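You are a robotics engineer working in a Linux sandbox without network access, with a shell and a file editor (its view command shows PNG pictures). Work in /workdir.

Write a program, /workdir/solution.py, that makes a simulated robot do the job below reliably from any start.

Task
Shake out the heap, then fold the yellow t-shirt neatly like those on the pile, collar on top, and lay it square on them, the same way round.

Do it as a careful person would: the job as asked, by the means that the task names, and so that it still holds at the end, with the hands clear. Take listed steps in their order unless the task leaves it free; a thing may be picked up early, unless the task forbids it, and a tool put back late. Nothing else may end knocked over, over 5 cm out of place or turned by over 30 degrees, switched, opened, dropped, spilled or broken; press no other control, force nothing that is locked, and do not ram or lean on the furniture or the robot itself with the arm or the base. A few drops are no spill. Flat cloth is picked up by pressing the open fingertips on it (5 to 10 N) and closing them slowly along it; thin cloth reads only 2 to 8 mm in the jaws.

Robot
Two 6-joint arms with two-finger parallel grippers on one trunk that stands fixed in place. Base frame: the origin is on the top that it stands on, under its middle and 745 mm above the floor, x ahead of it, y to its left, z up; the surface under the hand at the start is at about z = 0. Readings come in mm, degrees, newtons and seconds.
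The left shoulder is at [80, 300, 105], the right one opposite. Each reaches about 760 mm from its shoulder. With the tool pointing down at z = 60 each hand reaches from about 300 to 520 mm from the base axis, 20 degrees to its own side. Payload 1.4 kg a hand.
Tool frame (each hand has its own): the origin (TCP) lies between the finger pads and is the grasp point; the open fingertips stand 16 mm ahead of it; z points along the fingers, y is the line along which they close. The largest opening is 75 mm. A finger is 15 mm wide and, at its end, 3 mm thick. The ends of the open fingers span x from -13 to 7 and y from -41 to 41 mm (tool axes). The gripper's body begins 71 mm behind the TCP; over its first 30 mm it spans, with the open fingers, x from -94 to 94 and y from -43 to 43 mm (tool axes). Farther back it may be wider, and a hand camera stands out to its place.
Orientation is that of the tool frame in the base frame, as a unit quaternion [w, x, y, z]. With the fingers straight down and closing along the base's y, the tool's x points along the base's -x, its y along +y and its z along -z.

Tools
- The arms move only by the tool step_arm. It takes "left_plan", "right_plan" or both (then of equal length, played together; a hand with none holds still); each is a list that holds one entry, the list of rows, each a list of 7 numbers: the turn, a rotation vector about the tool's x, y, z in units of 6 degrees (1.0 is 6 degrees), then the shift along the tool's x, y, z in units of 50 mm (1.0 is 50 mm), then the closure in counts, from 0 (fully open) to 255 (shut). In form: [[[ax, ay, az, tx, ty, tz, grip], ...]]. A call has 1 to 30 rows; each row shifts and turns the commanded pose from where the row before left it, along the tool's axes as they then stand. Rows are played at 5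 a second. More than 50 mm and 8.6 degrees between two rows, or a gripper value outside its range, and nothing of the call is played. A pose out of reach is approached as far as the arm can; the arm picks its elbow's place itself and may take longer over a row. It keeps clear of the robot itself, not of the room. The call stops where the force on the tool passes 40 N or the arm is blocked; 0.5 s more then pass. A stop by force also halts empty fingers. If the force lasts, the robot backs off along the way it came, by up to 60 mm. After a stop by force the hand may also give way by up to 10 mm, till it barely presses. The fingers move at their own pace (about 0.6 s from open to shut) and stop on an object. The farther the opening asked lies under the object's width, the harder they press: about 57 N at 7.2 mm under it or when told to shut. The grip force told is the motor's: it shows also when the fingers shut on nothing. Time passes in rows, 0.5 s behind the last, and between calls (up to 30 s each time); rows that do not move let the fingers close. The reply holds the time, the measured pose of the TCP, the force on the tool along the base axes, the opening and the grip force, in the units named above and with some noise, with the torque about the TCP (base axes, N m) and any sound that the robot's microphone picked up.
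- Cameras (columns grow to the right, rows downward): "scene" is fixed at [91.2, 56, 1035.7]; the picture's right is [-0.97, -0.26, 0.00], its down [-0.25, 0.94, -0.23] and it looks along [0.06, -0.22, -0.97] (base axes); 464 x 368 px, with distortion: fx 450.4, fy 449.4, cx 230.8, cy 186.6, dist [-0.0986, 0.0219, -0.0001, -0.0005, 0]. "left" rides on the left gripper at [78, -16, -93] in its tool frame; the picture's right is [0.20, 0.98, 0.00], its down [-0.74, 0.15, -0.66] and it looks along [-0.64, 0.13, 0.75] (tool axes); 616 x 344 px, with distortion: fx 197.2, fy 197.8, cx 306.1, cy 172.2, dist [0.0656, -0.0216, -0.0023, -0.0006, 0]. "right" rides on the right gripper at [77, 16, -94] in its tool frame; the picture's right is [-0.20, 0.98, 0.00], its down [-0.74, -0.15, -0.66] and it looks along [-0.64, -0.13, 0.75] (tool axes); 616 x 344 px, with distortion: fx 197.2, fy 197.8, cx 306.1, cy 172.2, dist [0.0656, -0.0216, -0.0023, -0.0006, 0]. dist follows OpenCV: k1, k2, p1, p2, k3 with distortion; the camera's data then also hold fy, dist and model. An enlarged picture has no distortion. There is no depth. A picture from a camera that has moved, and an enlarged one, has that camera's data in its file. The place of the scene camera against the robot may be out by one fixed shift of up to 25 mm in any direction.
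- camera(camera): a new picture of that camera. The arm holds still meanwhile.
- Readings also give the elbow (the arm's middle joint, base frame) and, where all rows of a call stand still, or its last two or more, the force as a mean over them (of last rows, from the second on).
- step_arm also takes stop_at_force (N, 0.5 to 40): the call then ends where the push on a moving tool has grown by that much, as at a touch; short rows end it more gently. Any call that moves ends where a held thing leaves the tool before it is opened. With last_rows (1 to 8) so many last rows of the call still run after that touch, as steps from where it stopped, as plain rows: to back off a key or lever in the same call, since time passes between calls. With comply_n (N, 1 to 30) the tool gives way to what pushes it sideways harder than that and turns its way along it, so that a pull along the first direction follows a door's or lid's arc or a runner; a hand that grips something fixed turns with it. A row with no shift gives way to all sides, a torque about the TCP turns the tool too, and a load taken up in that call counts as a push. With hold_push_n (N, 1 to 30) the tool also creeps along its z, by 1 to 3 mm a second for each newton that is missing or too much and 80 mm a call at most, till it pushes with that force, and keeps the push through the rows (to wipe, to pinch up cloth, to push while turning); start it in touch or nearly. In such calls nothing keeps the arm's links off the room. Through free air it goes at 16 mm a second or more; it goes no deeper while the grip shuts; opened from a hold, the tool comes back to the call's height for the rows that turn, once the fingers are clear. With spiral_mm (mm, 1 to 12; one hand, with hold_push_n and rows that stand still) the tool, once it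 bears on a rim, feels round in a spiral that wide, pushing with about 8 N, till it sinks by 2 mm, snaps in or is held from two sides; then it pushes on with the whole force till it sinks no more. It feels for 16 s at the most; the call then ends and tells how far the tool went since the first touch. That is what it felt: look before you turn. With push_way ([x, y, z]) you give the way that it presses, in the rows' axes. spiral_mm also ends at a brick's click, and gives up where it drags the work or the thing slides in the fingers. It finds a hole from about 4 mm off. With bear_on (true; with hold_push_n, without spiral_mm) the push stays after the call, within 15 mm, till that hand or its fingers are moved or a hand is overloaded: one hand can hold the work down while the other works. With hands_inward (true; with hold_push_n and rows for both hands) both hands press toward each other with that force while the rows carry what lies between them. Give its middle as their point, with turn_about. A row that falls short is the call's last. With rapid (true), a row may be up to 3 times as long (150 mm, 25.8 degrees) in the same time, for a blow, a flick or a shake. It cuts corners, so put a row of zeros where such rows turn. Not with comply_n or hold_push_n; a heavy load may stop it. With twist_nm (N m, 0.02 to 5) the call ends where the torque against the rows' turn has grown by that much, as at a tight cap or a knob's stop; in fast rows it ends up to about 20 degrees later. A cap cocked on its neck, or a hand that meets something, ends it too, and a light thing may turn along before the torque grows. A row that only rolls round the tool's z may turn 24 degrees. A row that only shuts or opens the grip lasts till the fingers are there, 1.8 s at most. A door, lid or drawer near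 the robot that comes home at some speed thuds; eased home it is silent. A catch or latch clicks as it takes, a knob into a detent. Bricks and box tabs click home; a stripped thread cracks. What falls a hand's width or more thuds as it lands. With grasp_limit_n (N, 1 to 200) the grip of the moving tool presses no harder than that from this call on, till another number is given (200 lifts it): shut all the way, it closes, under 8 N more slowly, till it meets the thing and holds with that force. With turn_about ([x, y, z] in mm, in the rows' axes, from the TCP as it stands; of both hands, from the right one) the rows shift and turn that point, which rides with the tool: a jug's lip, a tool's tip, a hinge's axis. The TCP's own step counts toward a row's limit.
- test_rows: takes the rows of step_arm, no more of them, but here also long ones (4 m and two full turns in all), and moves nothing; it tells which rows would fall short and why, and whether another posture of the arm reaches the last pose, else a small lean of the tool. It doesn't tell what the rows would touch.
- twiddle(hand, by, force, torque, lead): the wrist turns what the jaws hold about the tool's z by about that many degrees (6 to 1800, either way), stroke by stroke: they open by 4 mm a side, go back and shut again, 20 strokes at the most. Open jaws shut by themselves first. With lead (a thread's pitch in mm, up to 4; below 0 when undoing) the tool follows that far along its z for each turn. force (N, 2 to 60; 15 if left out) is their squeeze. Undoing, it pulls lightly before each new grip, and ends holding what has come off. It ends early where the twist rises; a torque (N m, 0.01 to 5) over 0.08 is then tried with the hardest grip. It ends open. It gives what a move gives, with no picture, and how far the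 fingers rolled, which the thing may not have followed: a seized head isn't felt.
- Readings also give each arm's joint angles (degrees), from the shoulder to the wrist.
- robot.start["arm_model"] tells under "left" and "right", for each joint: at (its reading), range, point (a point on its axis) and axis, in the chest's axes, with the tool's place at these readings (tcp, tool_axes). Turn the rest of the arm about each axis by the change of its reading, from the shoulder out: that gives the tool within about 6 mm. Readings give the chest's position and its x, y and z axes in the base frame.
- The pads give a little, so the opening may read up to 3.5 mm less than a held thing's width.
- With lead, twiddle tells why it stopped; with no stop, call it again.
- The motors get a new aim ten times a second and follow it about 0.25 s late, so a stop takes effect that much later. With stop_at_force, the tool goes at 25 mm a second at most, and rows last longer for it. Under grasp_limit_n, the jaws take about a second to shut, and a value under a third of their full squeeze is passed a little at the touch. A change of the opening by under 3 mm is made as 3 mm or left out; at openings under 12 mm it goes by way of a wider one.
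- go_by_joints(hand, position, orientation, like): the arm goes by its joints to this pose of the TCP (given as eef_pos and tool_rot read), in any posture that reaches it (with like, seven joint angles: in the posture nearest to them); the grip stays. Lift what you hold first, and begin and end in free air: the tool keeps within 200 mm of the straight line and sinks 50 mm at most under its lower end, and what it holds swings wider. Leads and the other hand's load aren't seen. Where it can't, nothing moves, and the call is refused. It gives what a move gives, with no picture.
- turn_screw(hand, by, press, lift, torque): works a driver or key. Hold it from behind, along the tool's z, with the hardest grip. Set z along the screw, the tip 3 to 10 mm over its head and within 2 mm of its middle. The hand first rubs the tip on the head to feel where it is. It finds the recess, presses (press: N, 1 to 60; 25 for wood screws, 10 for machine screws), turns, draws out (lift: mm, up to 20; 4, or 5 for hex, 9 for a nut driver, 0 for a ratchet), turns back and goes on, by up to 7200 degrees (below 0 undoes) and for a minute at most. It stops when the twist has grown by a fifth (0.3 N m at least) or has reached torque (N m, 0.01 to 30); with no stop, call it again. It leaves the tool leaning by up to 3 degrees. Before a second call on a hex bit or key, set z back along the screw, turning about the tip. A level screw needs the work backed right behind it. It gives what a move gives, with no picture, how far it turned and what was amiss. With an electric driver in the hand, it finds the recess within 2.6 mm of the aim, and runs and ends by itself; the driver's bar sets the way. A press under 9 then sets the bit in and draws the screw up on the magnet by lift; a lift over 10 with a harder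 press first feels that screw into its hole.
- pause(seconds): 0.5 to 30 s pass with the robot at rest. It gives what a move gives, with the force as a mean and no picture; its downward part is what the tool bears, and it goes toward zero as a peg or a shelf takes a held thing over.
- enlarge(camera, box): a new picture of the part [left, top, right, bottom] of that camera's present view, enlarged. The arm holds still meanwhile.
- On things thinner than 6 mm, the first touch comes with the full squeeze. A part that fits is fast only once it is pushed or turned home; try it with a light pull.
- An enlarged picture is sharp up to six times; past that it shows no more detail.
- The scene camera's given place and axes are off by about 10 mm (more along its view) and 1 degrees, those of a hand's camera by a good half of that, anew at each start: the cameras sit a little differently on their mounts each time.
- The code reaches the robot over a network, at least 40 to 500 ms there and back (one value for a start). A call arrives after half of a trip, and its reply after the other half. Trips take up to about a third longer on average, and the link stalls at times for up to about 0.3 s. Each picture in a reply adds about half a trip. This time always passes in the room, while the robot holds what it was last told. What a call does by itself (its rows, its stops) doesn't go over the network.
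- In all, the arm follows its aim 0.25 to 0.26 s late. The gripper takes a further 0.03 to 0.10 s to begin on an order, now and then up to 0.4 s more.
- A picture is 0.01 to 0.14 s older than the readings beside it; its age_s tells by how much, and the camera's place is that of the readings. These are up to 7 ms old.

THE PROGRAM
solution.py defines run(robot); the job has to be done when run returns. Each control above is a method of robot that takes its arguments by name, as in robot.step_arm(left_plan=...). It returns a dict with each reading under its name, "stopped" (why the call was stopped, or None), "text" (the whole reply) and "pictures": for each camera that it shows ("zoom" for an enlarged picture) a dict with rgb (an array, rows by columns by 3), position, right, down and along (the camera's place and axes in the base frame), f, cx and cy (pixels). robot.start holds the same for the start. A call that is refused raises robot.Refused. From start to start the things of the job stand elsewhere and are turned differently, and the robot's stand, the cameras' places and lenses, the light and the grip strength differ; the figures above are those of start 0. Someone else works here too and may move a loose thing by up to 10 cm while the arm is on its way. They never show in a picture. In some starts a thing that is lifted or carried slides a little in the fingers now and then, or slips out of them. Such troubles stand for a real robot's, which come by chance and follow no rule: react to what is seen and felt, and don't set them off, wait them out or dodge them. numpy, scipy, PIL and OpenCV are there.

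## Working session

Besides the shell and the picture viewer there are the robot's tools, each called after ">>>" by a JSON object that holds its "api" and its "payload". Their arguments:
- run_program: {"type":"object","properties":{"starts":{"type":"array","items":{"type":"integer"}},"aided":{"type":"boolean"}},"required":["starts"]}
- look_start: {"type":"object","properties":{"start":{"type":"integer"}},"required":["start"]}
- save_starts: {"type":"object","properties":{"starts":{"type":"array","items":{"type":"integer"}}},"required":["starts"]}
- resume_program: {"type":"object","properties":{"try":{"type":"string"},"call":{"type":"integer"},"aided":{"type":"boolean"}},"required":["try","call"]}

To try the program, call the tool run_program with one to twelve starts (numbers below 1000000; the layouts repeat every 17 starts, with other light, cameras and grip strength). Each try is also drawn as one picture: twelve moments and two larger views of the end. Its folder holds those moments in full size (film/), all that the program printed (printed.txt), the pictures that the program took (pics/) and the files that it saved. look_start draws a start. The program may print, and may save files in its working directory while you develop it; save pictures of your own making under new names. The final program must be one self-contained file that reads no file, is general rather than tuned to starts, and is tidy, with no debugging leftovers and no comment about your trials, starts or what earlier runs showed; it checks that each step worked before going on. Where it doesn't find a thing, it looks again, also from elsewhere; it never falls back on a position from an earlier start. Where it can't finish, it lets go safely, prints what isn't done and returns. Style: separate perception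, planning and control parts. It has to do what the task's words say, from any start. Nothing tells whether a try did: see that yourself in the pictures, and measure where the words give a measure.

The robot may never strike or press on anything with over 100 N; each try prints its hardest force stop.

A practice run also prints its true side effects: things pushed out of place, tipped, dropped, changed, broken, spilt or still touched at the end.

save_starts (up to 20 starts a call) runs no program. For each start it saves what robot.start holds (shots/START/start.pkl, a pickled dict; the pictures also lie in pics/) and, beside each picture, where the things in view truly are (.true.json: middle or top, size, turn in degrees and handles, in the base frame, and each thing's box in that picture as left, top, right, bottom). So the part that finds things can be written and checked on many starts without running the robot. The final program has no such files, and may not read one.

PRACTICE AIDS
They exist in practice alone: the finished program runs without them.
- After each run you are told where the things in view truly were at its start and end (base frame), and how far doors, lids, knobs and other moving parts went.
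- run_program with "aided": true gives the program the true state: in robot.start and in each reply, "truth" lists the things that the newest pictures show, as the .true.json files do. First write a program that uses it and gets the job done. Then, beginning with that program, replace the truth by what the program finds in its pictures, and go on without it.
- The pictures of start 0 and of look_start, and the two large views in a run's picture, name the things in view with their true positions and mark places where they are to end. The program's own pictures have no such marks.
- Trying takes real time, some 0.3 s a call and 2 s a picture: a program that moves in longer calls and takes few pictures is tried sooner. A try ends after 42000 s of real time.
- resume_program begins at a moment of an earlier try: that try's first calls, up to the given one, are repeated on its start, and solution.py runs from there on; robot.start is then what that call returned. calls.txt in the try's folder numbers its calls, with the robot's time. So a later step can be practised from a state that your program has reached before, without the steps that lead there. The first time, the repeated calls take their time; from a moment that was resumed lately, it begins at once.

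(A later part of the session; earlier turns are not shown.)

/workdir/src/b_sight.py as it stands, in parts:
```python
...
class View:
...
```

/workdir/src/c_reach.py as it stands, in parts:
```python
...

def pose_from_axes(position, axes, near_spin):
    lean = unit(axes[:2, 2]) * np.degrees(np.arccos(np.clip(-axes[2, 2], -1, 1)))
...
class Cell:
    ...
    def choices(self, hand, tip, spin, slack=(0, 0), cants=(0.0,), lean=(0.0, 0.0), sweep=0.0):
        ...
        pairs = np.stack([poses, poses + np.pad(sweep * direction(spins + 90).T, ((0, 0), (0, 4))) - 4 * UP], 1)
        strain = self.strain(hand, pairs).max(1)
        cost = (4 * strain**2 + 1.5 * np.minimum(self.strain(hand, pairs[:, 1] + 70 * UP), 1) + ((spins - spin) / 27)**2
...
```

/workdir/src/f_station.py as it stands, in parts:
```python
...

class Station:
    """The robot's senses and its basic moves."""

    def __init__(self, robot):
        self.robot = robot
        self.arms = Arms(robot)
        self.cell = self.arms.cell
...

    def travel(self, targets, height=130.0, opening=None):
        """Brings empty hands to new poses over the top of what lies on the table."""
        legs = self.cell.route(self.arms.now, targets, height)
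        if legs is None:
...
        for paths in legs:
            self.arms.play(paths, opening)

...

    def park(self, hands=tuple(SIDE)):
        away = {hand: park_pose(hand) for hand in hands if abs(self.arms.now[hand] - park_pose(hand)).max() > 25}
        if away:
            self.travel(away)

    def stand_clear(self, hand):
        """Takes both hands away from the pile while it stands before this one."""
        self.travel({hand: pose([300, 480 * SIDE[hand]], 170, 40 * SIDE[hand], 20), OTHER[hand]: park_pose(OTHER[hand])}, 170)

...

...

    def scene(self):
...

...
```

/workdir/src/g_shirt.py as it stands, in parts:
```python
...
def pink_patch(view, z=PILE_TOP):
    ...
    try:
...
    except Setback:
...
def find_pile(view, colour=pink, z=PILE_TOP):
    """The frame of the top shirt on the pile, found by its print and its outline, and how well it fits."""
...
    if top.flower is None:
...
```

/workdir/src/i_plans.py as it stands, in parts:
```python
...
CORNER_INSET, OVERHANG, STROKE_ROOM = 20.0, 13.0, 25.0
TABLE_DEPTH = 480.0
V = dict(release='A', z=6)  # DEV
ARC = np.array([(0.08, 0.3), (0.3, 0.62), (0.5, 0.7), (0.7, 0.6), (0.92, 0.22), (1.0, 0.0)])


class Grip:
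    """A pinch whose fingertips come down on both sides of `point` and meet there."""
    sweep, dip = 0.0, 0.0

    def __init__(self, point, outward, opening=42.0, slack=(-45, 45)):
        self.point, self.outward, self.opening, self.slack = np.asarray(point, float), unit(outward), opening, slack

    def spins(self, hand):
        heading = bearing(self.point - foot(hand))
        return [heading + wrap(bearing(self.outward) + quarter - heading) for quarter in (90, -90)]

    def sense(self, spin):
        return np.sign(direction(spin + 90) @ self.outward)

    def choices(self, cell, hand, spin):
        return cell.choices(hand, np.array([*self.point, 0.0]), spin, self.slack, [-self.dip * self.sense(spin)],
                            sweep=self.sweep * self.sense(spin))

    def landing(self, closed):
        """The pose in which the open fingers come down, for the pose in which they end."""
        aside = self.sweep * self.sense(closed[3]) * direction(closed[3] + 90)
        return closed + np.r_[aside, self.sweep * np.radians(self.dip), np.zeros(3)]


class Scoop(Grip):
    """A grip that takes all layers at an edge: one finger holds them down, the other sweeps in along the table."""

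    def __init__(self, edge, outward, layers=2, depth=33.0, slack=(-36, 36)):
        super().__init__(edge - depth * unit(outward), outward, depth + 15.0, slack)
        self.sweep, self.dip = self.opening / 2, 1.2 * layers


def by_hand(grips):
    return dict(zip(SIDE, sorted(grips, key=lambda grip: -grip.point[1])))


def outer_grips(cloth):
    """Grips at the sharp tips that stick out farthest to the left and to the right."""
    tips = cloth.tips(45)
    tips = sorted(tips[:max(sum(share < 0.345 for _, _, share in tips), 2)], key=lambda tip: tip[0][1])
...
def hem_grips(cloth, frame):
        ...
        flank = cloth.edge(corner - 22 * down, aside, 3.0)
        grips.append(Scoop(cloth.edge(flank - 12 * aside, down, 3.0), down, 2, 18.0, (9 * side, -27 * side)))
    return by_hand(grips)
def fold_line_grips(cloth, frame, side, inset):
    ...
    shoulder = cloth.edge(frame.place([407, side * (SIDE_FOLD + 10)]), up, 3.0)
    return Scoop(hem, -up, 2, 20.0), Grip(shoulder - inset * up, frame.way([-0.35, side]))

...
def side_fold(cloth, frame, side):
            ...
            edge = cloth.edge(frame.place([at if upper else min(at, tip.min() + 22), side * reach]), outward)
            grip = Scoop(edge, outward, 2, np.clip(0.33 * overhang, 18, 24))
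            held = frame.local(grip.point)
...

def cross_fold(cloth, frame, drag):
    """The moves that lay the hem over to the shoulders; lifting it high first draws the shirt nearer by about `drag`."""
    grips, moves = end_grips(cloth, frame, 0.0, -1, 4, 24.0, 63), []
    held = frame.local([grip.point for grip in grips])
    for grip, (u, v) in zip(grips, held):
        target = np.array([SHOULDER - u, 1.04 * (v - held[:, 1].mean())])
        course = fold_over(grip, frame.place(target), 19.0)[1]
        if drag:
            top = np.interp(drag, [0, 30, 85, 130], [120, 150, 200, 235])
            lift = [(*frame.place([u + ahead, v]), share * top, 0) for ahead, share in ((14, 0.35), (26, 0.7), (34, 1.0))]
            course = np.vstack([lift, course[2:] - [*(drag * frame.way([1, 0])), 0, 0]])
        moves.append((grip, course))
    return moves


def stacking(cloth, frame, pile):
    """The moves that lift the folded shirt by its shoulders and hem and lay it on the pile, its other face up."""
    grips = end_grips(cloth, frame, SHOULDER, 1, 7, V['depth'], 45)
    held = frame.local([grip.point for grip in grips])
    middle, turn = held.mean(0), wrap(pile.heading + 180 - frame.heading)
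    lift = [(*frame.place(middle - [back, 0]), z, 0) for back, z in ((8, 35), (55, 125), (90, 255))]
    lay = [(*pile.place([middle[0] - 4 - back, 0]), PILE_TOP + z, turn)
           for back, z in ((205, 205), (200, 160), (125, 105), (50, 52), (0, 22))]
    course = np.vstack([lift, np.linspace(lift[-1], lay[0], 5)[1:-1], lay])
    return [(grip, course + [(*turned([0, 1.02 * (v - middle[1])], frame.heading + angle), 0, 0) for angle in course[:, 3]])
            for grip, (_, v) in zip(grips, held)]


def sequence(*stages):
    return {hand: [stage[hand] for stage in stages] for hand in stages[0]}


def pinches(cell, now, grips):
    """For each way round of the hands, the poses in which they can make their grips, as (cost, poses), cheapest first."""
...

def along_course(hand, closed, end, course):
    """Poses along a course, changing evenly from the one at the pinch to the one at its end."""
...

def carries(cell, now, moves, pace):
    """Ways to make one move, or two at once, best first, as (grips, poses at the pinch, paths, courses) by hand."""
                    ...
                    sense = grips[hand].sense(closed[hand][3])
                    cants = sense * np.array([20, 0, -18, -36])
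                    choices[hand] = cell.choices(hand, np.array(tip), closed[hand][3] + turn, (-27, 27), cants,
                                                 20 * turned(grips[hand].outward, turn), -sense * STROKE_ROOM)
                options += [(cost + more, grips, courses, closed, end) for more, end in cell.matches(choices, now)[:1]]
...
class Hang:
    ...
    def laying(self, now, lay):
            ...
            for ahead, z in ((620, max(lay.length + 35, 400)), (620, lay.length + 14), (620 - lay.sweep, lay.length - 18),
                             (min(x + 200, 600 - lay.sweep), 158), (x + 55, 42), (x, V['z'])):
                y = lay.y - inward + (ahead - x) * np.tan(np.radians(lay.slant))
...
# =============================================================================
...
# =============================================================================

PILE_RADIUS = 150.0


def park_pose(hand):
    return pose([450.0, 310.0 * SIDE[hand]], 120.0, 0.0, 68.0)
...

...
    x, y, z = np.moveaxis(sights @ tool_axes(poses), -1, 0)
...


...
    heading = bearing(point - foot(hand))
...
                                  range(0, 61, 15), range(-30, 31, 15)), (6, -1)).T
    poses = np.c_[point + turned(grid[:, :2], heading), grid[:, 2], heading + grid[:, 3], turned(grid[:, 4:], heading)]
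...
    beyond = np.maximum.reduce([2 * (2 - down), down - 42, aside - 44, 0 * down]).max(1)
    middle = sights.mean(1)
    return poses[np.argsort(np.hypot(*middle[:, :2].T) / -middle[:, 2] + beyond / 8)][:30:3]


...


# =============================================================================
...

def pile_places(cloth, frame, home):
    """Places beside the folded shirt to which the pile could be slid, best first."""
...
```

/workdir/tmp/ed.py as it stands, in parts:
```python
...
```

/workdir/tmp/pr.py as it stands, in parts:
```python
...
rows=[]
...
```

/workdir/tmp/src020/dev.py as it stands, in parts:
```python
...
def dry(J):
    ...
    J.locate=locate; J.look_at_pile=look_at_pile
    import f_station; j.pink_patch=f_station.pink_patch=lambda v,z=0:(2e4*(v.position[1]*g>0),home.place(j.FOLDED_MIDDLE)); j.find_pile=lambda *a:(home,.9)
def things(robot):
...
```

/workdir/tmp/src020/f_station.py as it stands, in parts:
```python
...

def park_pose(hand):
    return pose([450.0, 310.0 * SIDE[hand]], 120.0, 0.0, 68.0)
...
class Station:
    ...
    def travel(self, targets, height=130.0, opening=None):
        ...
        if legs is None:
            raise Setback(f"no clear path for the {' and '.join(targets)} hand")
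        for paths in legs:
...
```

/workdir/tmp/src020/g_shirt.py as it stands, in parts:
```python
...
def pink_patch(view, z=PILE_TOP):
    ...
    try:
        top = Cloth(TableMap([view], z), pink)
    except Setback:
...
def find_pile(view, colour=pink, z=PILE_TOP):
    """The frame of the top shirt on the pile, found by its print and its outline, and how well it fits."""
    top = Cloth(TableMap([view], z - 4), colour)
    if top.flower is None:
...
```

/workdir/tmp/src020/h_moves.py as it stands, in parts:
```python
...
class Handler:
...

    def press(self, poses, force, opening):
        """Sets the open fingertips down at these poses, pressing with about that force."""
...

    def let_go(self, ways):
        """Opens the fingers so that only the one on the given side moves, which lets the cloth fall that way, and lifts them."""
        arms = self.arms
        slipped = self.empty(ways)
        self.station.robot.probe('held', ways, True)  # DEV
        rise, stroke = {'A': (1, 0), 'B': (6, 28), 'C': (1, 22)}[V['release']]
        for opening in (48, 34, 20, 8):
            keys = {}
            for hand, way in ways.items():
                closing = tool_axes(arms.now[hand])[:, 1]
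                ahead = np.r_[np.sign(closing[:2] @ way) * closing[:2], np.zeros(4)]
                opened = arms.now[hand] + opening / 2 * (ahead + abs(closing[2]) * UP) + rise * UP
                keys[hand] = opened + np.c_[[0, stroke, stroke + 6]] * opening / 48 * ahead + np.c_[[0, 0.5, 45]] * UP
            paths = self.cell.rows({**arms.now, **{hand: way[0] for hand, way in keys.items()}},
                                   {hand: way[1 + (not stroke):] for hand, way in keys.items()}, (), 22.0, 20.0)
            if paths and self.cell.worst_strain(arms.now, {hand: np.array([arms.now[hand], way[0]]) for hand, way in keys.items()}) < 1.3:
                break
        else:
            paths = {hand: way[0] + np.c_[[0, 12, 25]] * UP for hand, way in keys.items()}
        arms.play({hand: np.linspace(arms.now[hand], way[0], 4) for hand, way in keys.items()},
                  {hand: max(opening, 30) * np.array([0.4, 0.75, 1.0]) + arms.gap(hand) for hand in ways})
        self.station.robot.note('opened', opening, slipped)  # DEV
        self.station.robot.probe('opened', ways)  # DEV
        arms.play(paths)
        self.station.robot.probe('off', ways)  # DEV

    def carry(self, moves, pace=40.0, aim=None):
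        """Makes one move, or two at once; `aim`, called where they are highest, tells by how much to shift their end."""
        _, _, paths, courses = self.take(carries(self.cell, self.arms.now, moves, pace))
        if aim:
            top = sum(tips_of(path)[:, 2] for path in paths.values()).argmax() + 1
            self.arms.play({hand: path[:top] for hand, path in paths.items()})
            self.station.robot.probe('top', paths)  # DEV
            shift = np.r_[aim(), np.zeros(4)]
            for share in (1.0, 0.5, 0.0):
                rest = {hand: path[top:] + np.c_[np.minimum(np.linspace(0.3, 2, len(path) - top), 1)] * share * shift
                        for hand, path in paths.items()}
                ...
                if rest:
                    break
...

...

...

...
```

```bash
cd /workdir/tmp && cat > p1.py <<'EOF'
from ed import *
s=open('/workdir/src/f_station.py').read()
showing=s[s.index('def park_pose'):s.index('class Station')]
part('i_plans','''# Planning: looking at the pile and sliding it''','def pile_places','''# Planning: poses for looking and for being seen
# =============================================================================

PILE_RADIUS = 150.0


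'''+showing+'''def camera_angles(cell, hand, poses, points):
    """For each pose, the lines from the hand's camera to the points, and how far down and aside they lie in its view."""
    sights = points - cell.obstacle(hand, poses)[0][:, None, CAMERA_BALL]
    x, y, z = np.moveaxis(sights @ tool_axes(poses), -1, 0)
    return sights, np.degrees(np.arctan2(0.2 * SIDE[hand] * y - x, z)), np.degrees(np.arctan2(abs(y), np.hypot(x, z)))


def viewing_poses(cell, hand, point, radius, other):
    """Poses in which the hand's camera has a circle in view beyond the fingertips, the steepest view first."""
    heading = bearing(point - foot(hand))
    grid = np.reshape(np.meshgrid(range(-150, 101, 50), range(-150, 151, 50), (170, 230, 290, 350), range(-90, 91, 45),
                                  range(0, 61, 15), range(-30, 31, 15)), (6, -1)).T
    poses = np.c_[point + turned(grid[:, :2], heading), grid[:, 2], heading + grid[:, 3], turned(grid[:, 4:], heading)]
    poses = poses[cell.strain(hand, poses, other) < 0.2]
    sights, down, aside = camera_angles(cell, hand, poses, at_height(point + radius * direction(np.arange(0, 360, 45)).T, PILE_TOP))
    beyond = np.maximum.reduce([2 * (2 - down), down - 42, aside - 44, 0 * down]).max(1)
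    middle = sights.mean(1)
    return poses[np.argsort(np.hypot(*middle[:, :2].T) / -middle[:, 2] + beyond / 8)][:30:3]


def survey_poses(cell, hand, now, points, outward, count):
    """A tour of poses, as unlike as can be, from which the hand's camera looks down on a corner of the shirt's edge."""
    poses = np.random.default_rng(0).uniform([130, -220, 80, -105, -45, -45], [570, 360, 190, 105, 45, 45], (8000, 6))
    poses[:, 1] *= SIDE[hand]
    poses[:, 3] += np.degrees(np.arctan2(*(poses[:, :2] - foot(hand)).T[::-1]))
    poses = poses[cell.strain(hand, poses, cell.obstacle(OTHER[hand], now[OTHER[hand]])) == 0]
    sights, down, aside = camera_angles(cell, hand, poses, points)
    shown = (down > 2) & (down < np.where(aside > 28, 75, 35)) & (aside < 52)
    shown &= np.linalg.norm(sights, axis=-1) < -2.2 * sights[..., 2]
    worth = np.linalg.eigvalsh(np.einsum("np,pi,pj->nij", shown, outward[:, :2], outward[:, :2])) @ [1.0, 0.1]
    poses = poses[np.argsort(-worth)[:np.clip((worth > 12).sum(), 60, 300)]]
    angles = joint_angles(hand, poses[:, :3], tool_axes(poses))[0]
    apart, chosen, tour = cdist(angles, angles), [0], [0]
    while len(chosen) < count:
        chosen.append(apart[chosen].min(0).argmax())
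    while len(tour) < count:
        tour.append(min(set(chosen) - set(tour), key=apart[tour[-1]].item))
    return poses[tour]


# =============================================================================
# Planning: sliding the pile
# =============================================================================

BOARD = np.array([270.0, 220.0])


''')
part('f_station','def park_pose',None,'''class Station:
    """The robot's senses and its basic moves."""

    def __init__(self, robot):
        self.robot = robot
        self.arms = Arms(robot)
        self.cell = self.arms.cell
        self.calibration = Calibration(View(robot.start["pictures"]["scene"]))

    def travel(self, targets, height=130.0, opening=None):
        """Brings empty hands to new poses over the top of what lies on the table."""
        legs = self.cell.route(self.arms.now, targets, height)
        if legs is None:
            raise NoWay(f"no clear path for the {' and '.join(targets)} hand")
        for paths in legs:
            self.arms.play(paths, opening)

    def rise(self, hands, height=60.0):
        """Lifts the hands straight up, as far as there is room."""
        for share in (1.0, 0.6, 0.3):
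            with contextlib.suppress(NoWay):
                return self.arms.move({hand: [self.arms.now[hand] + share * height * UP] for hand in hands}, pace=20.0)

    def park(self, hands=tuple(SIDE)):
        away = {hand: park_pose(hand) for hand in hands if abs(self.arms.now[hand] - park_pose(hand)).max() > 25}
        if away:
            self.travel(away)

    def stand_clear(self, hand):
        """Takes both hands away from the pile while it stands before this one."""
        self.travel({hand: pose([300, 480 * SIDE[hand]], 170, 40 * SIDE[hand], 20), OTHER[hand]: park_pose(OTHER[hand])}, 170)

    def other_arm(self, hand):
        return self.cell.obstacle(OTHER[hand], self.arms.now[OTHER[hand]])

    def picture(self, camera):
        return self.robot.camera(camera=camera)["pictures"][camera]

    def scene(self):
        return self.calibration.scene_view(self.picture("scene"))

    def zoom(self, scene, middle, scale):
        half = scene.size / scale / 2
        middle = np.clip(middle, half, scene.size - half)
        box = [int(round(v)) for v in (*(middle - half), *(middle + half))]
        return self.calibration.scene_view(self.robot.enlarge(camera="scene", box=box)["pictures"]["zoom"])

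    def hand_view(self, hand):
        return self.calibration.hand_view(self.picture(hand), hand, self.arms.read(hand), self.arms.gap(hand))

    def view_from_above(self, hand, point, radius=PILE_RADIUS):
        for target in viewing_poses(self.cell, hand, point, radius, self.other_arm(hand)):
            with contextlib.suppress(NoWay):
                self.travel({hand: target}, 190, {hand: 0.0})
                return self.hand_view(hand)
        raise NoWay("the hand's camera cannot get over what it should see")

    def scene_map(self, colour=yellow, z=4.0, scale=3.2):
        """The level z, from the scene picture and enlarged tiles of the shirt of that colour."""
        scene = self.scene()
        pixels = scene.pixels(at_height(Cloth([TableMap([scene], z)], colour).outline, z))
        low, high = np.maximum(pixels.min(0) - 6, 0), np.minimum(pixels.max(0) + 6, scene.size)
        counts = np.ceil((high - low) / (scene.size / scale - 3)).astype(int)
        tiles = [self.zoom(scene, low + (high - low) * (np.array(tile) + 0.5) / counts, scale) for tile in np.ndindex(*counts)]
        return TableMap([scene, *tiles], z)

    def look(self, close_ups=2):
        """The yellow shirt on the table; a hand's camera shows what the scene camera's view cuts off."""
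        self.park()
        maps = [self.scene_map()]
        cloth = Cloth(maps)
        for _ in range(close_ups):
            cut = cloth.outline[largest_patch(~lookup(cloth.seen, cloth.outline))]
            if len(cut) < 25:
                break
            point = cut.mean(0) + 30 * unit(cut.mean(0) - cloth.centre)
            hand = "left" if point[1] + 100 * self.cell.open_side > 0 else "right"
            with contextlib.suppress(NoWay):
                maps.append(TableMap([self.view_from_above(hand, point, 70.0)]))
                cloth = Cloth(maps)
                self.park()
        return cloth

    def spot_pile(self):
        """Glances to both sides with the hand cameras; gives the hand on the pile's side and about where the pile is."""
        for x, y, spin, way in GLANCES:
            self.travel({hand: np.array([x, y * side, 150, spin * side, *(60 * direction(way * side))])
                         for hand, side in SIDE.items()})
            found = {hand: pink_patch(self.hand_view(hand), PILE_TOP + 20) for hand in SIDE}
            self.robot.note('spotted', found)  # DEV
            hand = max(found, key=lambda hand: found[hand][0])
            if found[hand][0] > 3000:
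                way = found[hand][1] - foot(hand)
                return hand, foot(hand) + np.clip(np.linalg.norm(way), 300, 400) * unit(way)
        raise Setback("the pile is nowhere to be seen")

    def touch_table(self, hand):
        """Lowers the shut fingers until they meet the table."""
        above = self.arms.now[hand] - (tips_of(self.arms.now[hand])[2] - 34) * UP
        if self.arms.now[hand][2] > above[2] + 10:
            self.arms.move({hand: [above]}, pace=20.0, firm=[0])
        self.arms.play({hand: above - np.linspace(0, tips_of(above)[2] + 16, 12)[:, None] * UP}, stop_at_force=6)
        tcp, axes = self.arms.read(hand)
        if self.arms.reading["stopped"] and tcp[2] + FINGERTIP * axes[2, 2] < 30:
            self.calibration.add_touch(hand, (tcp, axes))

    def sight_fingertips(self, hand, scene):
        tool, tip = self.arms.read(hand), tips_of(self.arms.now[hand])
        if scene.shows(tip, 4):
            zoom = self.zoom(scene, scene.pixels(tip), 4.5)
            pixel = find_fingertips(zoom, *tool)
            if pixel is not None:
                self.calibration.add_sighting(hand, tool, zoom.rays(pixel)[0])

    def calibrate(self, pile):
        """Shows the fingertips to the scene camera and touches the table with them, clear of shirt and pile."""
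        self.park()
        scene = self.scene()
        cloth = Cloth([TableMap([scene])])
        for hand, side in SIDE.items():
            for x, y, way in SPOTS:
                spot = np.array([x, y * side])
                bare = lookup(cloth.inside, spot) < -85
                tip = np.array([*spot, (36.0 if way is None else 70.0) if bare else 150.0])
                if way is None:
                    target = on_tips(pose(spot, tip[2], bearing(spot - foot(hand)), 6.0)) if bare else None
                else:
                    target = showing_pose(self.cell, hand, tip, way * side, scene.position, self.other_arm(hand))
                if target is None:
                    continue
                balls = self.cell.obstacle(hand, target)[0]
                over = np.maximum(lookup(cloth.inside, balls) + 30, PILE_RADIUS - np.linalg.norm(balls[:, :2] - pile, axis=1))
                if bare and ((balls[:, 2] - BALL_RADII < 100) & (over + BALL_RADII > 0))[:-1].any():
                    bare, target = False, target + (150.0 - tip[2]) * UP
                with contextlib.suppress(Setback):
                    self.travel({hand: target}, opening={hand: 0.0})
                    if way is not None:
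                        self.sight_fingertips(hand, scene)
                    if bare:
                        self.touch_table(hand)
            self.park([hand])
        self.calibration.fit()
        self.arms.set_offsets(self.calibration.offsets)

    def survey(self, cloth, frame, count):
        """Betters the calibration by looking at the shirt's flat edge with the hands' cameras."""
        points, outward = flat_edge(cloth, frame)
        if len(points) < 25:
            return
        shots = {hand: [] for hand in SIDE}
        for hand in SIDE:
            for target in survey_poses(self.cell, hand, self.arms.now, points, outward, count):
                with contextlib.suppress(NoWay):
                    self.travel({hand: target}, 90, {hand: OPEN})
                    shots[hand].append((self.arms.read(hand), self.picture(hand)))
            self.park([hand])
        self.calibration.add_survey(shots, points, outward)
        self.arms.set_offsets(self.calibration.offsets)
        self.robot.keep('state', self.cell.offsets, self.calibration.values)  # DEV
        self.robot.note('survey', [len(e) for e in self.calibration.evidence.values()], self.calibration.values * Calibration.SPREAD)  # DEV
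''')
sub('e_arms','raise Setback(f"no clear path','raise NoWay(f"no clear path')
sub('g_shirt','top = Cloth(TableMap([view], z), pink)','top = Cloth([TableMap([view], z)], pink)')
sub('g_shirt','top = Cloth(TableMap([view], z - 4), colour)','top = Cloth([TableMap([view], z - 4)], colour)')
EOF
python p1.py; cd ..; grep -h "home\|'pile'\|located pile\|goal\|NoWay\|^# \[" runs/019_*/log.txt | cut -c1-230
```

```text
# home [ 376.8 -602.9] -160.74176543150907 0.9285714285714286 [('t-s', [410.0, -25.0], None), ('pin', [385.0, -597.0], 109.0), ('gre', [376.0, -607.0], 106.0), ('oar', [382.0, -603.0], 108.0)]
# goal [ 345. -344.] -161.0
# located pile [ 376.5 -336.6] -161.5 0.43 8527.0
# [('t-s', [410.0, -25.0], None), ('pin', [375.0, -339.0], 110.0), ('gre', [366.0, -349.0], 107.0), ('oar', [371.0, -345.0], 108.0)]
# NoWay the hands cannot get to the cloth
    end,fit=J.return_pile(pile,home); robot.note('end',end.place(FOLDED_MIDDLE),end.heading,fit,things(robot))
# home [ 89.3 640.6] -0.18604725151894286 1.0 [('t-s', [305.0, -62.0], None), ('pin', [96.0, 604.0], -92.0), ('gre', [106.0, 605.0], -94.0), ('oar', [101.0, 608.0], -93.0)]
# goal [375.  193.1] 4.0
# located pile [358.6 191.7] 0.6 0.85 36600.0
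# [('t-s', [305.0, -62.0], None), ('pin', [357.0, 187.0], -89.0), ('gre', [367.0, 191.0], -91.0), ('oar', [361.0, 192.0], -90.0)]
# NoWay the hands cannot get to the cloth
    end,fit=J.return_pile(pile,home); robot.note('end',end.place(FOLDED_MIDDLE),end.heading,fit,things(robot))
# home [ 329.6 -575.3] 171.83682673694528 0.8367346938775511 [('t-s', [408.0, -10.0], None), ('pin', [333.0, -559.0], 84.0), ('gre', [323.0, -557.0], 81.0), ('oar', [327.0, -563.0], 83.0)]
# goal [ 375.  -300.1] 184.0
# located pile [ 373.5 -297.9] -176.4 0.87 36023.0
# [('t-s', [408.0, -10.0], None), ('pin', [385.0, -300.0], 94.0), ('gre', [372.0, -309.0], 91.0), ('oar', [379.0, -308.0], 93.0)]
# [('t-s', [386.0, -304.0], None), ('pin', [384.0, -300.0], 94.0), ('gre', [372.0, -309.0], 91.0), ('oar', [379.0, -308.0], 93.0)]
# home [155.8 567.8] 1.059354874142656 0.6632653061224489 [('t-s', [290.0, -89.0], None), ('pin', [149.0, 578.0], -96.0), ('gre', [159.0, 575.0], -98.0), ('oar', [154.0, 582.0], -97.0)]
# goal [375.  151.1] 4.0
# located pile [370.1 181.6] -2.3 0.77 34718.0
# [('t-s', [290.0, -89.0], None), ('pin', [359.0, 176.0], -92.0), ('gre', [368.0, 178.0], -95.0), ('oar', [363.0, 182.0], -93.0)]
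# NoWay the hands cannot get to the cloth
    end,fit=J.return_pile(pile,home); robot.note('end',end.place(FOLDED_MIDDLE),end.heading,fit,things(robot))
# home [ 313.2 -520.6] 155.42073638806687 0.6494845360824743 [('t-s', [374.0, -38.0], None), ('pin', [316.0, -535.0], 67.0), ('gre', [307.0, -540.0], 65.0), ('oar', [310.0, -538.0], 66.0)]
# goal [ 375.  -305.1] 184.0
# located pile [ 372.3 -331.4] 167.8 0.97 7941.0
# [('t-s', [374.0, -38.0], None), ('pin', [375.0, -320.0], 79.0), ('gre', [364.0, -321.0], 76.0), ('oar', [367.0, -326.0], 78.0)]
# [('t-s', [463.0, -331.0], None), ('pin', [342.0, -312.0], 81.0), ('gre', [363.0, -321.0], 76.0), ('oar', [367.0, -326.0], 78.0)]
    end,fit=J.return_pile(pile,home); robot.note('end',end.place(FOLDED_MIDDLE),end.heading,fit,things(robot))
# home [ 90.7 543.4] -4.584609988711691 0.7428571428571429 [('t-s', [316.0, -108.0], None), ('pin', [94.0, 536.0], -92.0), ('gre', [104.0, 537.0], -95.0), ('oar', [100.0, 540.0], -93.0)]
# goal [375.  134.1] 4.0
# located pile [380.6 127. ] 8.5 0.86 36874.0
# [('t-s', [316.0, -108.0], None), ('pin', [374.0, 129.0], -83.0), ('gre', [385.0, 139.0], -85.0), ('oar', [378.0, 135.0], -84.0)]
# [('t-s', [296.0, 163.0], None), ('pin', [377.0, 129.0], -84.0), ('gre', [385.0, 139.0], -85.0), ('oar', [378.0, 135.0], -84.0)]
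    end,fit=J.return_pile(pile,home); robot.note('end',end.place(FOLDED_MIDDLE),end.heading,fit,things(robot))
# home [ 78.9 559.9] -2.0199132371869553 0.4838709677419355 [('t-s', [311.0, -90.0], None), ('pin', [76.0, 579.0], -92.0), ('gre', [86.0, 580.0], -95.0), ('oar', [81.0, 583.0], -93.0)]
# goal [375.  149.1] 4.0
# located pile [399.9 180. ] 2.2 0.81 35406.0
# [('t-s', [311.0, -90.0], None), ('pin', [389.0, 182.0], -84.0), ('gre', [395.0, 190.0], -87.0), ('oar', [387.0, 188.0], -86.0)]
# [('t-s', [354.0, 187.0], None), ('pin', [393.0, 182.0], -87.0), ('gre', [395.0, 190.0], -87.0), ('oar', [387.0, 188.0], -86.0)]
# home [ 298.4 -494.3] -178.37358549725656 0.9052631578947369 [('t-s', [402.0, -23.0], None), ('pin', [309.0, -489.0], 89.0), ('gre', [299.0, -491.0], 86.0), ('oar', [303.0, -493.0], 88.0)]
# goal [ 375.  -267.1] -176.0
# located pile [ 375.1 -267.7] -179.5 0.92 36916.0
# [('t-s', [402.0, -23.0], None), ('pin', [380.0, -271.0], 91.0), ('gre', [370.0, -275.0], 88.0), ('oar', [374.0, -276.0], 90.0)]
# [('t-s', [389.0, -299.0], None), ('pin', [380.0, -271.0], 91.0), ('gre', [370.0, -275.0], 88.0), ('oar', [374.0, -276.0], 90.0)]
```

```bash
cd /workdir/tmp && cat > p1.py <<'EOF'
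from ed import *
part('c_reach','    def choices(self','        strain = self.strain(hand, pairs)','''    def choices(self, hand, tip, spin, slack=(0, 0), cants=(0.0,), lean=(0.0, 0.0), stroke=(0.0, 0.0)):
        """Poses with the fingertips at a point that can also make a stroke along the line of closing.

        Gives pairs of poses, before and after that, and their costs, cheapest first. A cant raises one of the fingers.
        """
        heading = bearing(tip[:2] - foot(hand))
        spins, tilt, cant = np.reshape(np.meshgrid(spin + np.arange(min(slack), max(slack) + 1, 9), range(-52, 45, 8), cants), (3, -1))
        leans = tilt * direction(spins) + cant * direction(spins + 90)
        poses = on_tips(np.c_[np.tile(tip, (len(spins), 1)), spins, leans.T])
        pairs = np.stack([poses, stroked(poses, *stroke) - 4 * UP], 1)
''')
sub('c_reach','def pose_from_axes','''def stroked(poses, shift, cant):
    """The poses with their fingertips shifted along the line of closing, and canted farther that way."""
    line, poses = direction(poses[..., 3] + 90).T, poses.copy()
    poses[..., :2] += (shift - FINGERTIP * np.radians(cant)) * line
    poses[..., 4:] += cant * line
    return poses


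def pose_from_axes''')
part('i_plans','class Grip:','def by_hand','''class Grip:
    """A pinch whose fingertips come down on both sides of `point` and meet there."""
    sweep, dip, roll = 0.0, 0.0, 0.0

    def __init__(self, point, outward, opening=42.0, slack=(-45, 45)):
        self.point, self.outward, self.opening, self.slack = np.asarray(point, float), unit(outward), opening, slack

    def spins(self, hand):
        heading = bearing(self.point - foot(hand))
        return [heading + wrap(bearing(self.outward) + quarter - heading) for quarter in (90, -90)]

    def sense(self, spin):
        return np.sign(direction(spin + 90) @ self.outward)

    def choices(self, cell, hand, spin):
        return cell.choices(hand, np.array([*self.point, 0.0]), spin, self.slack, [-(self.dip + self.roll) * self.sense(spin)],
                            stroke=self.sense(spin) * np.array([self.sweep, self.roll]))

    def closing(self, closed, more_dip=0.0):
        """The poses from where the open fingers come down to where they are shut."""
        sense = self.sense(closed[3])
        poses = stroked(np.tile(closed, (len(CLOSING), 1)), sense * self.sweep * CLOSING[:, 1:2],
                        sense * (self.roll * CLOSING[:, 2:] - more_dip))
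        return poses + self.sweep * np.radians(self.dip + more_dip) * CLOSING[:, :1] * UP


class Scoop(Grip):
    """A grip that takes all layers at an edge: one finger holds them down, the other sweeps in along the table.

    The hand dips towards the sweeping finger, and rolls farther that way as friction bends the wrist back.
    """
    roll = 6.0

    def __init__(self, edge, outward, layers, depth, slack=(-36, 36)):
        super().__init__(edge - depth * unit(outward), outward, depth + 11.0, slack)
        self.sweep, self.dip = self.opening / 2, 0.5 + min(np.degrees(0.7 * layers / self.opening), 4.5)


''')
sub('i_plans','''ARC = np''','''# Row by row as the fingers shut, the shares that are left of a grip's opening, sweep and roll.
CLOSING = np.array([(1, 1, 1), (0.85, 0.6, 0.4), (0.62, 0.35, 0.2), (0.4, 0.15, 0.05), (0.18, 0.03, 0), (0, 0.01, 0), (0, 0, 0)])
ARC = np''')
sub('i_plans',"V = dict(release='A', z=6)  # DEV","V = dict(lean=45, depth=38, sweep=140)  # DEV")
sub('i_plans',"(x, V['z'])):","(x, 4)):")
sub('i_plans','''down, 2, 18.0, (9 * side''','''down, 2, 21.0, (9 * side''')
sub('i_plans','Scoop(hem, -up, 2, 20.0)','Scoop(hem, -up, 2, 22.0)')
sub('i_plans','np.clip(0.33 * overhang, 18, 24)','np.clip(0.35 * overhang, 20, 26)')
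sub('i_plans','0.0, -1, 4, 24.0, 63)','0.0, -1, 4, 27.0, 63)')
sub('i_plans','''cants = sense * np.array([20, 0, -18, -36])
                    choices[hand] = cell.choices(hand, np.array(tip), closed[hand][3] + turn, (-27, 27), cants,
                                                 20 * turned(grips[hand].outward, turn), -sense * STROKE_ROOM)''','''cants = sense * np.array([48, 34, 18, 0, -18, -36])
                    choices[hand] = cell.choices(hand, np.array(tip), closed[hand][3] + turn, (-27, 27), cants,
                                                 V['lean'] * turned(grips[hand].outward, turn), (-sense * STROKE_ROOM, 0.0))''')
part('h_moves','    def press(self','    def let_go','''    def press(self, poses, force, opening=None):
        """Sets the fingertips down at these poses, pressing with about that force."""
        arms, stiff = self.arms, {hand: stiffness(hand, p) for hand, p in poses.items()}
        paths = {hand: np.vstack([arms.now[hand], (arms.now[hand] + p) / 2, p + np.c_[[14, 5, 2 - force / stiff[hand]]] * UP])
                 for hand, p in poses.items()}
        for _ in range(4):
            with contextlib.suppress(Bumped):
                arms.play(paths, opening)
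            amiss = {hand: force - arms.force(hand)[2] for hand in poses}
            paths = {hand: arms.now[hand] - np.c_[[0, min(0.8 * lack / stiff[hand], 6)]] * UP
                     for hand, lack in amiss.items() if not -10 < lack < 4}
            if not paths:
                return

    def hover(self, poses, opening, height=135.0):
        """Brings the hands over these poses."""
        for paths in approach(self.cell, self.arms.now, poses, height):
            self.arms.play(paths, opening)

    def pinch(self, grips, closed):
        """Closes the fingers along the table; a hand that stays empty tries once more, farther in."""
        arms, hands = self.arms, list(grips)
        paths = {hand: grip.closing(closed[hand]) for hand, grip in grips.items()}
        opening = {hand: grip.opening for hand, grip in grips.items()}
        middle = np.mean([grip.point for grip in grips.values()], 0)
        for force in (12.0, 15.0):
            landing = {hand: paths[hand][0] for hand in hands}
            if force > 12:
                arms.grip({hand: 12.0 for hand in hands})
                self.station.rise(hands, 25.0)
                self.hover(landing, opening, 0.0)
            self.press(landing, force)
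            arms.play({hand: paths[hand] - landing[hand] + arms.now[hand] for hand in hands},
                      {hand: opening[hand] * CLOSING[1:, 0] for hand in hands})
            for hand in hands:
                grip, lag = grips[hand], (arms.measured(hand) - arms.now[hand])[:2] @ grips[hand].outward
                self.station.robot.note('pinched', hand, type(grip).__name__, round(grip.opening), 'lag', round(lag, 1), 'gap', arms.gap(hand), tips_of(arms.measured(hand)) - np.r_[grip.point, 0])  # DEV
                inward = 6 * unit(middle - grip.point) - 6 * grip.outward
                paths[hand] = grip.closing(closed[hand] + np.r_[inward, np.zeros(4)], np.clip((10 - lag) / 3.3, -3, 4) * (grip.dip > 0))
                opening[hand] += 10.0
            hands = self.empty(hands, ONE_LAYER_GAP)
            if not hands:
                return
        if self.empty(hands):
            self.let_go({hand: grip.outward for hand, grip in grips.items()})
            raise Missed("the fingers did not catch the cloth")

    def take(self, ways, cloth):
        """Makes the pinch of the first of these ways that the hands can get to, and gives that way."""
        for way in ways:
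            grips, closed = way[:2]
            try:
                self.hover({hand: grip.closing(closed[hand])[0] for hand, grip in grips.items()},
                           {hand: grip.opening for hand, grip in grips.items()})
            except NoWay:
                continue
            if cloth.has_left(TableMap([self.station.scene()])):
                raise Missed("the shirt has been moved")
            self.station.robot.note('take', closed, {h: p[-1] for h, p in way[2].items()})  # DEV
            self.pinch(grips, closed)
            self.station.robot.probe('pinched', closed)  # DEV
            return way
        raise NoWay("the hands cannot get to the cloth")

''')
sub('i_plans','def along_course','''def approach(cell, now, poses, height=135.0):
    """Legs that bring the hands to a little above these poses."""
    for rise in (60, 40):
        up = cell.rows({**now, **poses}, {hand: [p + rise * UP] for hand, p in poses.items()}, (), 80, 20)
        legs = up and cell.route(now, {hand: up[hand][-1] for hand in poses}, height)
        if legs:
            return legs
    raise NoWay(f"no clear path for the {' and '.join(poses)} hand")


def along_course''')
s=open('/workdir/src/b_sight.py').read()
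s+='''
    def has_left(self, table):
        """Whether a newer map shows much yellow cloth where there was none."""
        return (table.masks(yellow)[1] & (self.inside < -20) & (self.inside > -130) & self.seen).sum() > 2500
'''
open('/workdir/src/b_sight.py','w').write(s)
EOF
python p1.py; cd ..; python tmp/pr.py 019 4,12,5 5 pinched,held,opened 0.9
```

```text
(no output)
```

View /workdir/tmp/a.png

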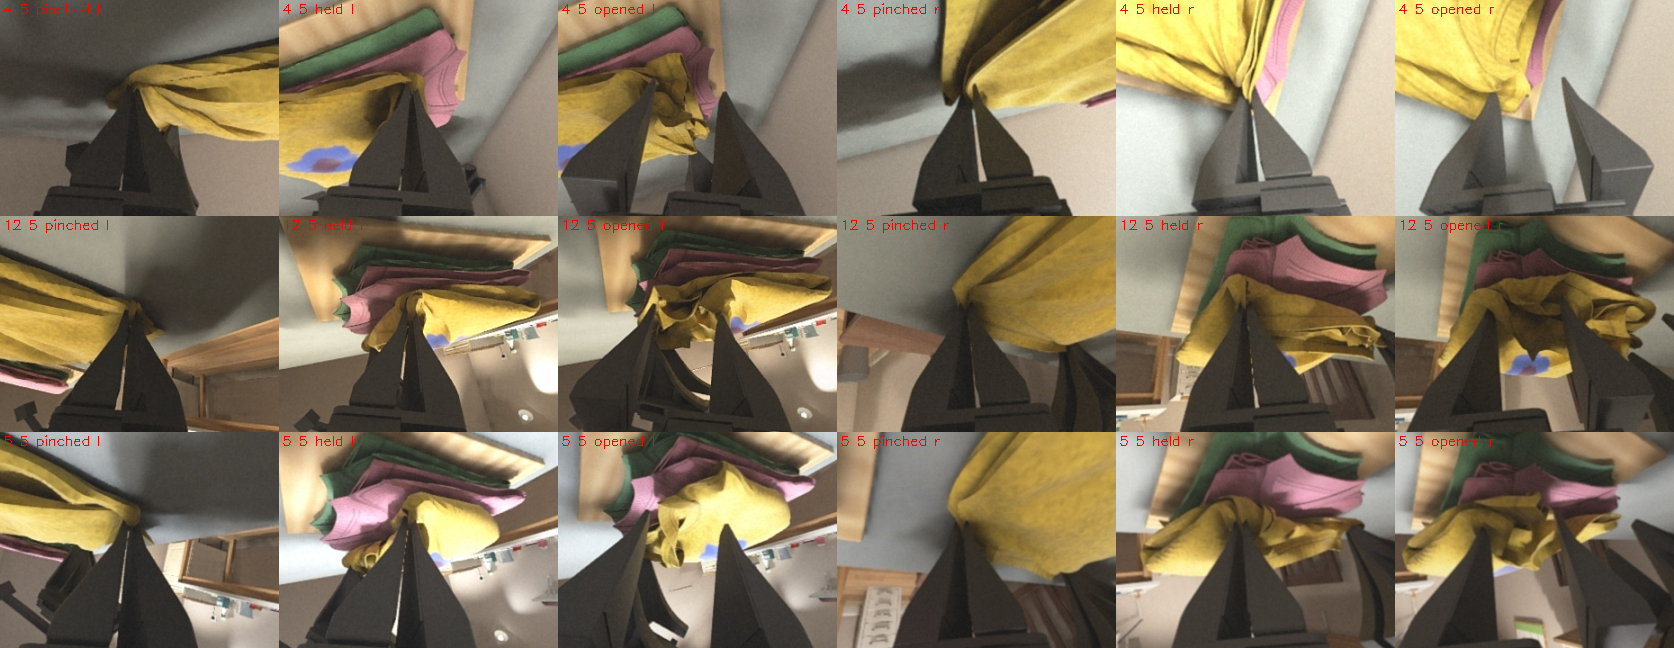

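```bash
cd /workdir/tmp && cat > p1.py <<'EOF'
from ed import *
sub('i_plans','sweep, dip, roll = 0.0, 0.0, 0.0','sweep, dip, roll, level = 0.0, 0.0, 0.0, 0.0')
sub('i_plans','''        return cell.choices(hand, np.array([*self.point, 0.0]), spin, self.slack, [-(self.dip + self.roll) * self.sense(spin)],
                            stroke=self.sense(spin) * np.array([self.sweep, self.roll]))
''','''        sense = self.sense(spin)
        return cell.choices(hand, at_height(self.point, self.level), spin, self.slack, [-sense * (self.dip + self.roll)],
                            stroke=(sense * self.sweep, sense * self.roll))
''')
sub('i_plans','def by_hand','''class Spread(Grip):
    """A scoop in reverse: one finger holds the cloth down, the other strokes it flat towards its edge."""
    dip = -5.0

    def __init__(self, point, outward, level):
        super().__init__(point, outward, 70.0, (-18, 18))
        self.sweep, self.level = self.opening / 2, level


def by_hand''')
part('i_plans','def cross_fold','def sequence','''def cross_fold(cloth, frame, drag):
    """The moves that lay the hem over to the shoulders; lifting it high first draws the shirt nearer by about `drag`."""
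    grips, moves, up = end_grips(cloth, frame, 0.0, -1, 4, 27.0, 63), [], frame.way([1, 0])
    held = frame.local([grip.point for grip in grips])
    shoulders = [cloth.edge(frame.place([SHOULDER, side * (SIDE_FOLD - CORNER_INSET)]), up) for side in (1, -1)]
    end = (SHOULDER if drag else frame.local(shoulders)[:, 0].mean()) - V['short']
    for grip, (u, v) in zip(grips, held):
        course = fold_over(grip, frame.place([end - 27.0, 1.04 * (v - held[:, 1].mean())]), 17.0)[1]
        if drag:
            top = np.interp(drag, [0, 5, 60, 105], [120, 150, 200, 235])
            lift = [(*frame.place([u + ahead, v]), share * top, 0) for ahead, share in ((14, 0.35), (26, 0.7), (34, 1.0))]
            course = np.vstack([lift, course[2:] - [*(drag * up), 0, 0]])
        moves.append((grip, course))
    return moves


def stacking(cloth, frame, pile):
    """The moves that lift the folded shirt by its shoulders and hem and lay it on the pile, its other face up."""
    grips, moves = end_grips(cloth, frame, SHOULDER, 1, 7, V['depth'], 45), []
    held = frame.local([grip.point for grip in grips])
    middle, turn = held.mean(0), wrap(pile.heading + 180 - frame.heading)
    lift = [(*frame.place(middle - [back, 0]), z, 0) for back, z in ((8, 35), (55, 125), (90, 270))]
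    lay = [(*pile.place([middle[0] - back, 0]), PILE_TOP + z, turn)
           for back, z in ((200, 220), (200, 212), (200, 204), (196, 160), (125, 105), (50, 50), (0, 14))]
    course = np.vstack([lift, np.linspace(lift[-1], lay[0], 5)[1:-1], lay])
    for grip, (u, v) in zip(grips, held - middle):
        offsets = [turned([flip * u, 1.02 * v], frame.heading + angle)
                   for flip, angle in zip(np.linspace(1, -1, len(course)), course[:, 3])]
        moves.append((grip, course + np.pad(offsets, ((0, 0), (0, 2)))))
    return moves


''')
sub('i_plans','TABLE_DEPTH = 480.0','TABLE_DEPTH = 497.0')
sub('i_plans',"V = dict(lean=45, depth=38, sweep=140)","V = dict(lean=45, depth=40, short=8)")
part('h_moves','    def let_go','    def stretch','''    def let_go(self, ways):
        """Opens the fingers so that only the one on the given side moves, strokes the cloth down that way, and lifts them."""
        arms = self.arms
        slipped = self.empty(ways)  # DEV
        self.station.robot.probe('held', ways, True)  # DEV
        for opening in (48, 34, 20, 8):
            keys = {hand: leaving(arms.now[hand], way, opening) for hand, way in ways.items()}
            opened = {hand: np.linspace(arms.now[hand], poses[0], 4) for hand, poses in keys.items()}
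            paths = self.cell.rows({**arms.now, **{hand: poses[0] for hand, poses in keys.items()}},
                                   {hand: poses[1:] for hand, poses in keys.items()}, (), 22.0, 20.0)
            if paths and self.cell.worst_strain(arms.now, opened) < 1.3:
                break
        arms.play(opened, {hand: max(opening, 30) * np.array([0.4, 0.75, 1.0]) + arms.gap(hand) for hand in ways})
        self.station.robot.note('opened', opening, slipped)  # DEV
        self.station.robot.probe('opened', ways)  # DEV
        if paths:
            arms.play(paths)
        else:
            self.station.rise(ways)

    def carry(self, moves, cloth, pace=40.0, aim=None):
        """Makes one move, or two at once; `aim`, called where they are highest, tells by how much to shift their end."""
        _, _, paths, courses = self.take(carries(self.cell, self.arms.now, moves, pace), cloth)
        if aim:
            top = sum(tips_of(path)[:, 2] for path in paths.values()).argmax() + 1
            self.arms.play({hand: path[:top] for hand, path in paths.items()})
            self.station.robot.probe('top', paths)  # DEV
            shift = np.r_[aim(), np.zeros(4)]
            for share in (1.0, 0.5, 0.0):
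                rest = {hand: path[top:] + np.c_[np.minimum(np.linspace(0.3, 2, len(path) - top), 1)] * share * shift
                        for hand, path in paths.items()}
                rest = self.cell.rows(self.arms.now, rest, (), 1.5 * pace, 20)
                if rest:
                    break
            paths = rest or {hand: path[top - 1:] for hand, path in paths.items()}
        self.arms.play(paths)
        self.let_go({hand: unit(course[-1, :2] - course[-2, :2]) for hand, course in courses.items()})

    def smooth(self, hand, spread):
        for _, shut in sorted(itertools.chain(*pinches(self.cell, self.arms.now, {hand: spread})), key=lambda way: way[0])[:1]:
            path = spread.closing(shut[hand])[::-1]
            self.hover({hand: path[0]}, {hand: 0.0})
            self.press({hand: path[0]}, 7.0)
            self.arms.play({hand: self.arms.now[hand] + np.linspace(0, path[-1] - path[0], 7)},
                           {hand: np.linspace(0, spread.opening, 7)[1:]})
            self.station.robot.probe('spread', [hand])  # DEV
            self.station.rise([hand])

''')
sub('i_plans','def carries(','''def leaving(held, way, opening):
    """The poses of a hand that has opened towards one side, has stroked on that way, and has risen."""
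    closing = tool_axes(held)[:, 1]
    ahead = np.r_[np.sign(closing[:2] @ way) * closing[:2], np.zeros(4)]
    return held + opening * (np.c_[[0.5, 0.96, 1.08]] * ahead + abs(closing[2]) / 2 * UP) + np.c_[[1.0, 1.5, 46.0]] * UP


def carries(''')
sub('h_moves','''    def shake_out(self, pairs, lay):''','''    def shake_out(self, pairs, cloth, lay):''')
sub('h_moves','''        _, _, paths, hang = self.take(way for grips in pairs for way in lifts(self.cell, self.arms.now, grips, lay.widest))
''','''        ways = (way for grips in pairs for way in lifts(self.cell, self.arms.now, grips, lay.widest))
        _, _, paths, hang = self.take(ways, cloth)
''')
sub('h_moves','''        arms.play({hand: arms.now[hand] + np.array([[0], [15], [40], [65]]) * UP})
        self.station.robot.note('crept', arms.read(hand)[0] - arms.aim[hand][0])  # DEV
        arms.settle(hand)
        self.station.robot.note('settled', arms.read(hand)[0] - arms.aim[hand][0])  # DEV
''','''        self.station.rise([hand], 65.0)
        arms.settle(hand)
''')
EOF
python p1.py
cat > f1.py <<'EOF'
from lm import *
from j_job import *
g=int(sys.argv[1]); C=Cell(); C.open_side=g; now={h:park_pose(h) for h in SIDE}
F=Frame([310,-90],-90,FOLDED_MIDDLE) if g>0 else Frame([402,-22],-4,FOLDED_MIDDLE); cloth=synth(FOLDED,F)
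for y in ((150,190) if g>0 else (-260,-300,-340)):
  for turn in (-20,0,20):
    o=f'y{y} turn{turn}: '
    for x in ((270,310,350,390) if g>0 else (340,380,420)):
        P=Frame([x,y],turn+(0 if g>0 else 180),FOLDED_MIDDLE); C.pile=P; t=time.time()
        w=next(carries(C,now,stacking(cloth,F,P),45.),None)
        if w is None: o+=f' | {x} --'; continue
        try: approach(C,now,{h:w[0][h].closing(w[1][h])[0] for h in SIDE}); a=''
        except NoWay: a='X'
        o+=f" | {x} {C.last_cost:.1f}{a} "+','.join(f'{-w[2][h][-1][4:]@P.way([1,0]):.0f}' for h in SIDE)
    print(o,flush=True)
EOF
(timeout 500 python f1.py 1 > o1.txt 2>&1 & timeout 500 python f1.py -1 > o2.txt 2>&1; wait; cat o1.txt o2.txt)
```

```text
y150 turn-20:  | 270 -- | 310 -- | 350 13.8 -15,31 | 390 14.1 -16,26
y150 turn0:  | 270 -- | 310 -- | 350 -- | 390 13.9 -7,-3
y150 turn20:  | 270 -- | 310 12.9 5,-6 | 350 13.5 6,-13 | 390 14.5 2,-23
y190 turn-20:  | 270 -- | 310 -- | 350 14.3 -16,31 | 390 14.7 -16,26
y190 turn0:  | 270 -- | 310 -- | 350 -- | 390 14.5 -14,4
y190 turn20:  | 270 -- | 310 -- | 350 14.5 3,-27 | 390 15.5 -3,-26
y-260 turn-20:  | 340 4.5 59,5 | 380 4.0 52,16 | 420 3.9 53,32
y-260 turn0:  | 340 4.0 53,32 | 380 4.0 53,32 | 420 4.0 53,32
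y-260 turn20:  | 340 4.7 18,47 | 380 5.2 40,47 | 420 6.3 40,41
y-300 turn-20:  | 340 3.6 59,28 | 380 4.0 53,32 | 420 --
y-300 turn0:  | 340 4.2 39,40 | 380 4.1 39,40 | 420 4.1 39,40
y-300 turn20:  | 340 4.8 14,48 | 380 5.1 18,49 | 420 4.9 34,53
y-340 turn-20:  | 340 3.7 59,28 | 380 -- | 420 --
y-340 turn0:  | 340 4.4 25,47 | 380 4.2 40,46 | 420 4.0 54,43
y-340 turn20:  | 340 6.4 4,47 | 380 6.6 19,44 | 420 6.5 19,48
```

```bash
cd /workdir/tmp && cat > f2.py <<'EOF'
from lm import *
from j_job import *
import i_plans
g=1; C=Cell(); C.open_side=g; now={h:park_pose(h) for h in SIDE}
F=Frame([310,-90],-90,FOLDED_MIDDLE); cloth=synth(FOLDED,F)
P=Frame([float(sys.argv[1]),float(sys.argv[2])],float(sys.argv[3]),FOLDED_MIDDLE); C.pile=P
real=C.rows
def rows(n,keys,firm,*a):
    paths,marks,st=C.plan(n,keys,firm,16.); print('--- strain',round(st,2)); explain(C,n,paths,5); return None
C.rows=rows
list(carries(C,now,stacking(cloth,F,P),45.))
EOF
python f2.py 350 150 0 | cut -c1-170 | head -40
```

```text
--- strain 1.23
0  [228, -146, 16, -36, 36, -12] j5:47 rm45 cl19 | [379, -155, 16, 36, 16, 25] j3:49 rm63 cl14 | 34 [8, 7]
60  [382, 232, 98, -117, 6, -26] j6:6 rm54 cl61 | [384, 67, 98, -53, -1, 34] j6:22 rm44 cl24 | 78 [6, 7]
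--- strain 1.31
0  [232, -147, 17, -45, 22, -6] j4:29 rm21 cl35 | [380, -156, 16, 45, 12, 28] j3:52 rm65 cl14 | 30 [6, 7]
60  [382, 231, 98, -118, 6, -26] j6:6 rm54 cl61 | [384, 67, 98, -53, -1, 34] j6:22 rm44 cl24 | 77 [6, 7]
```

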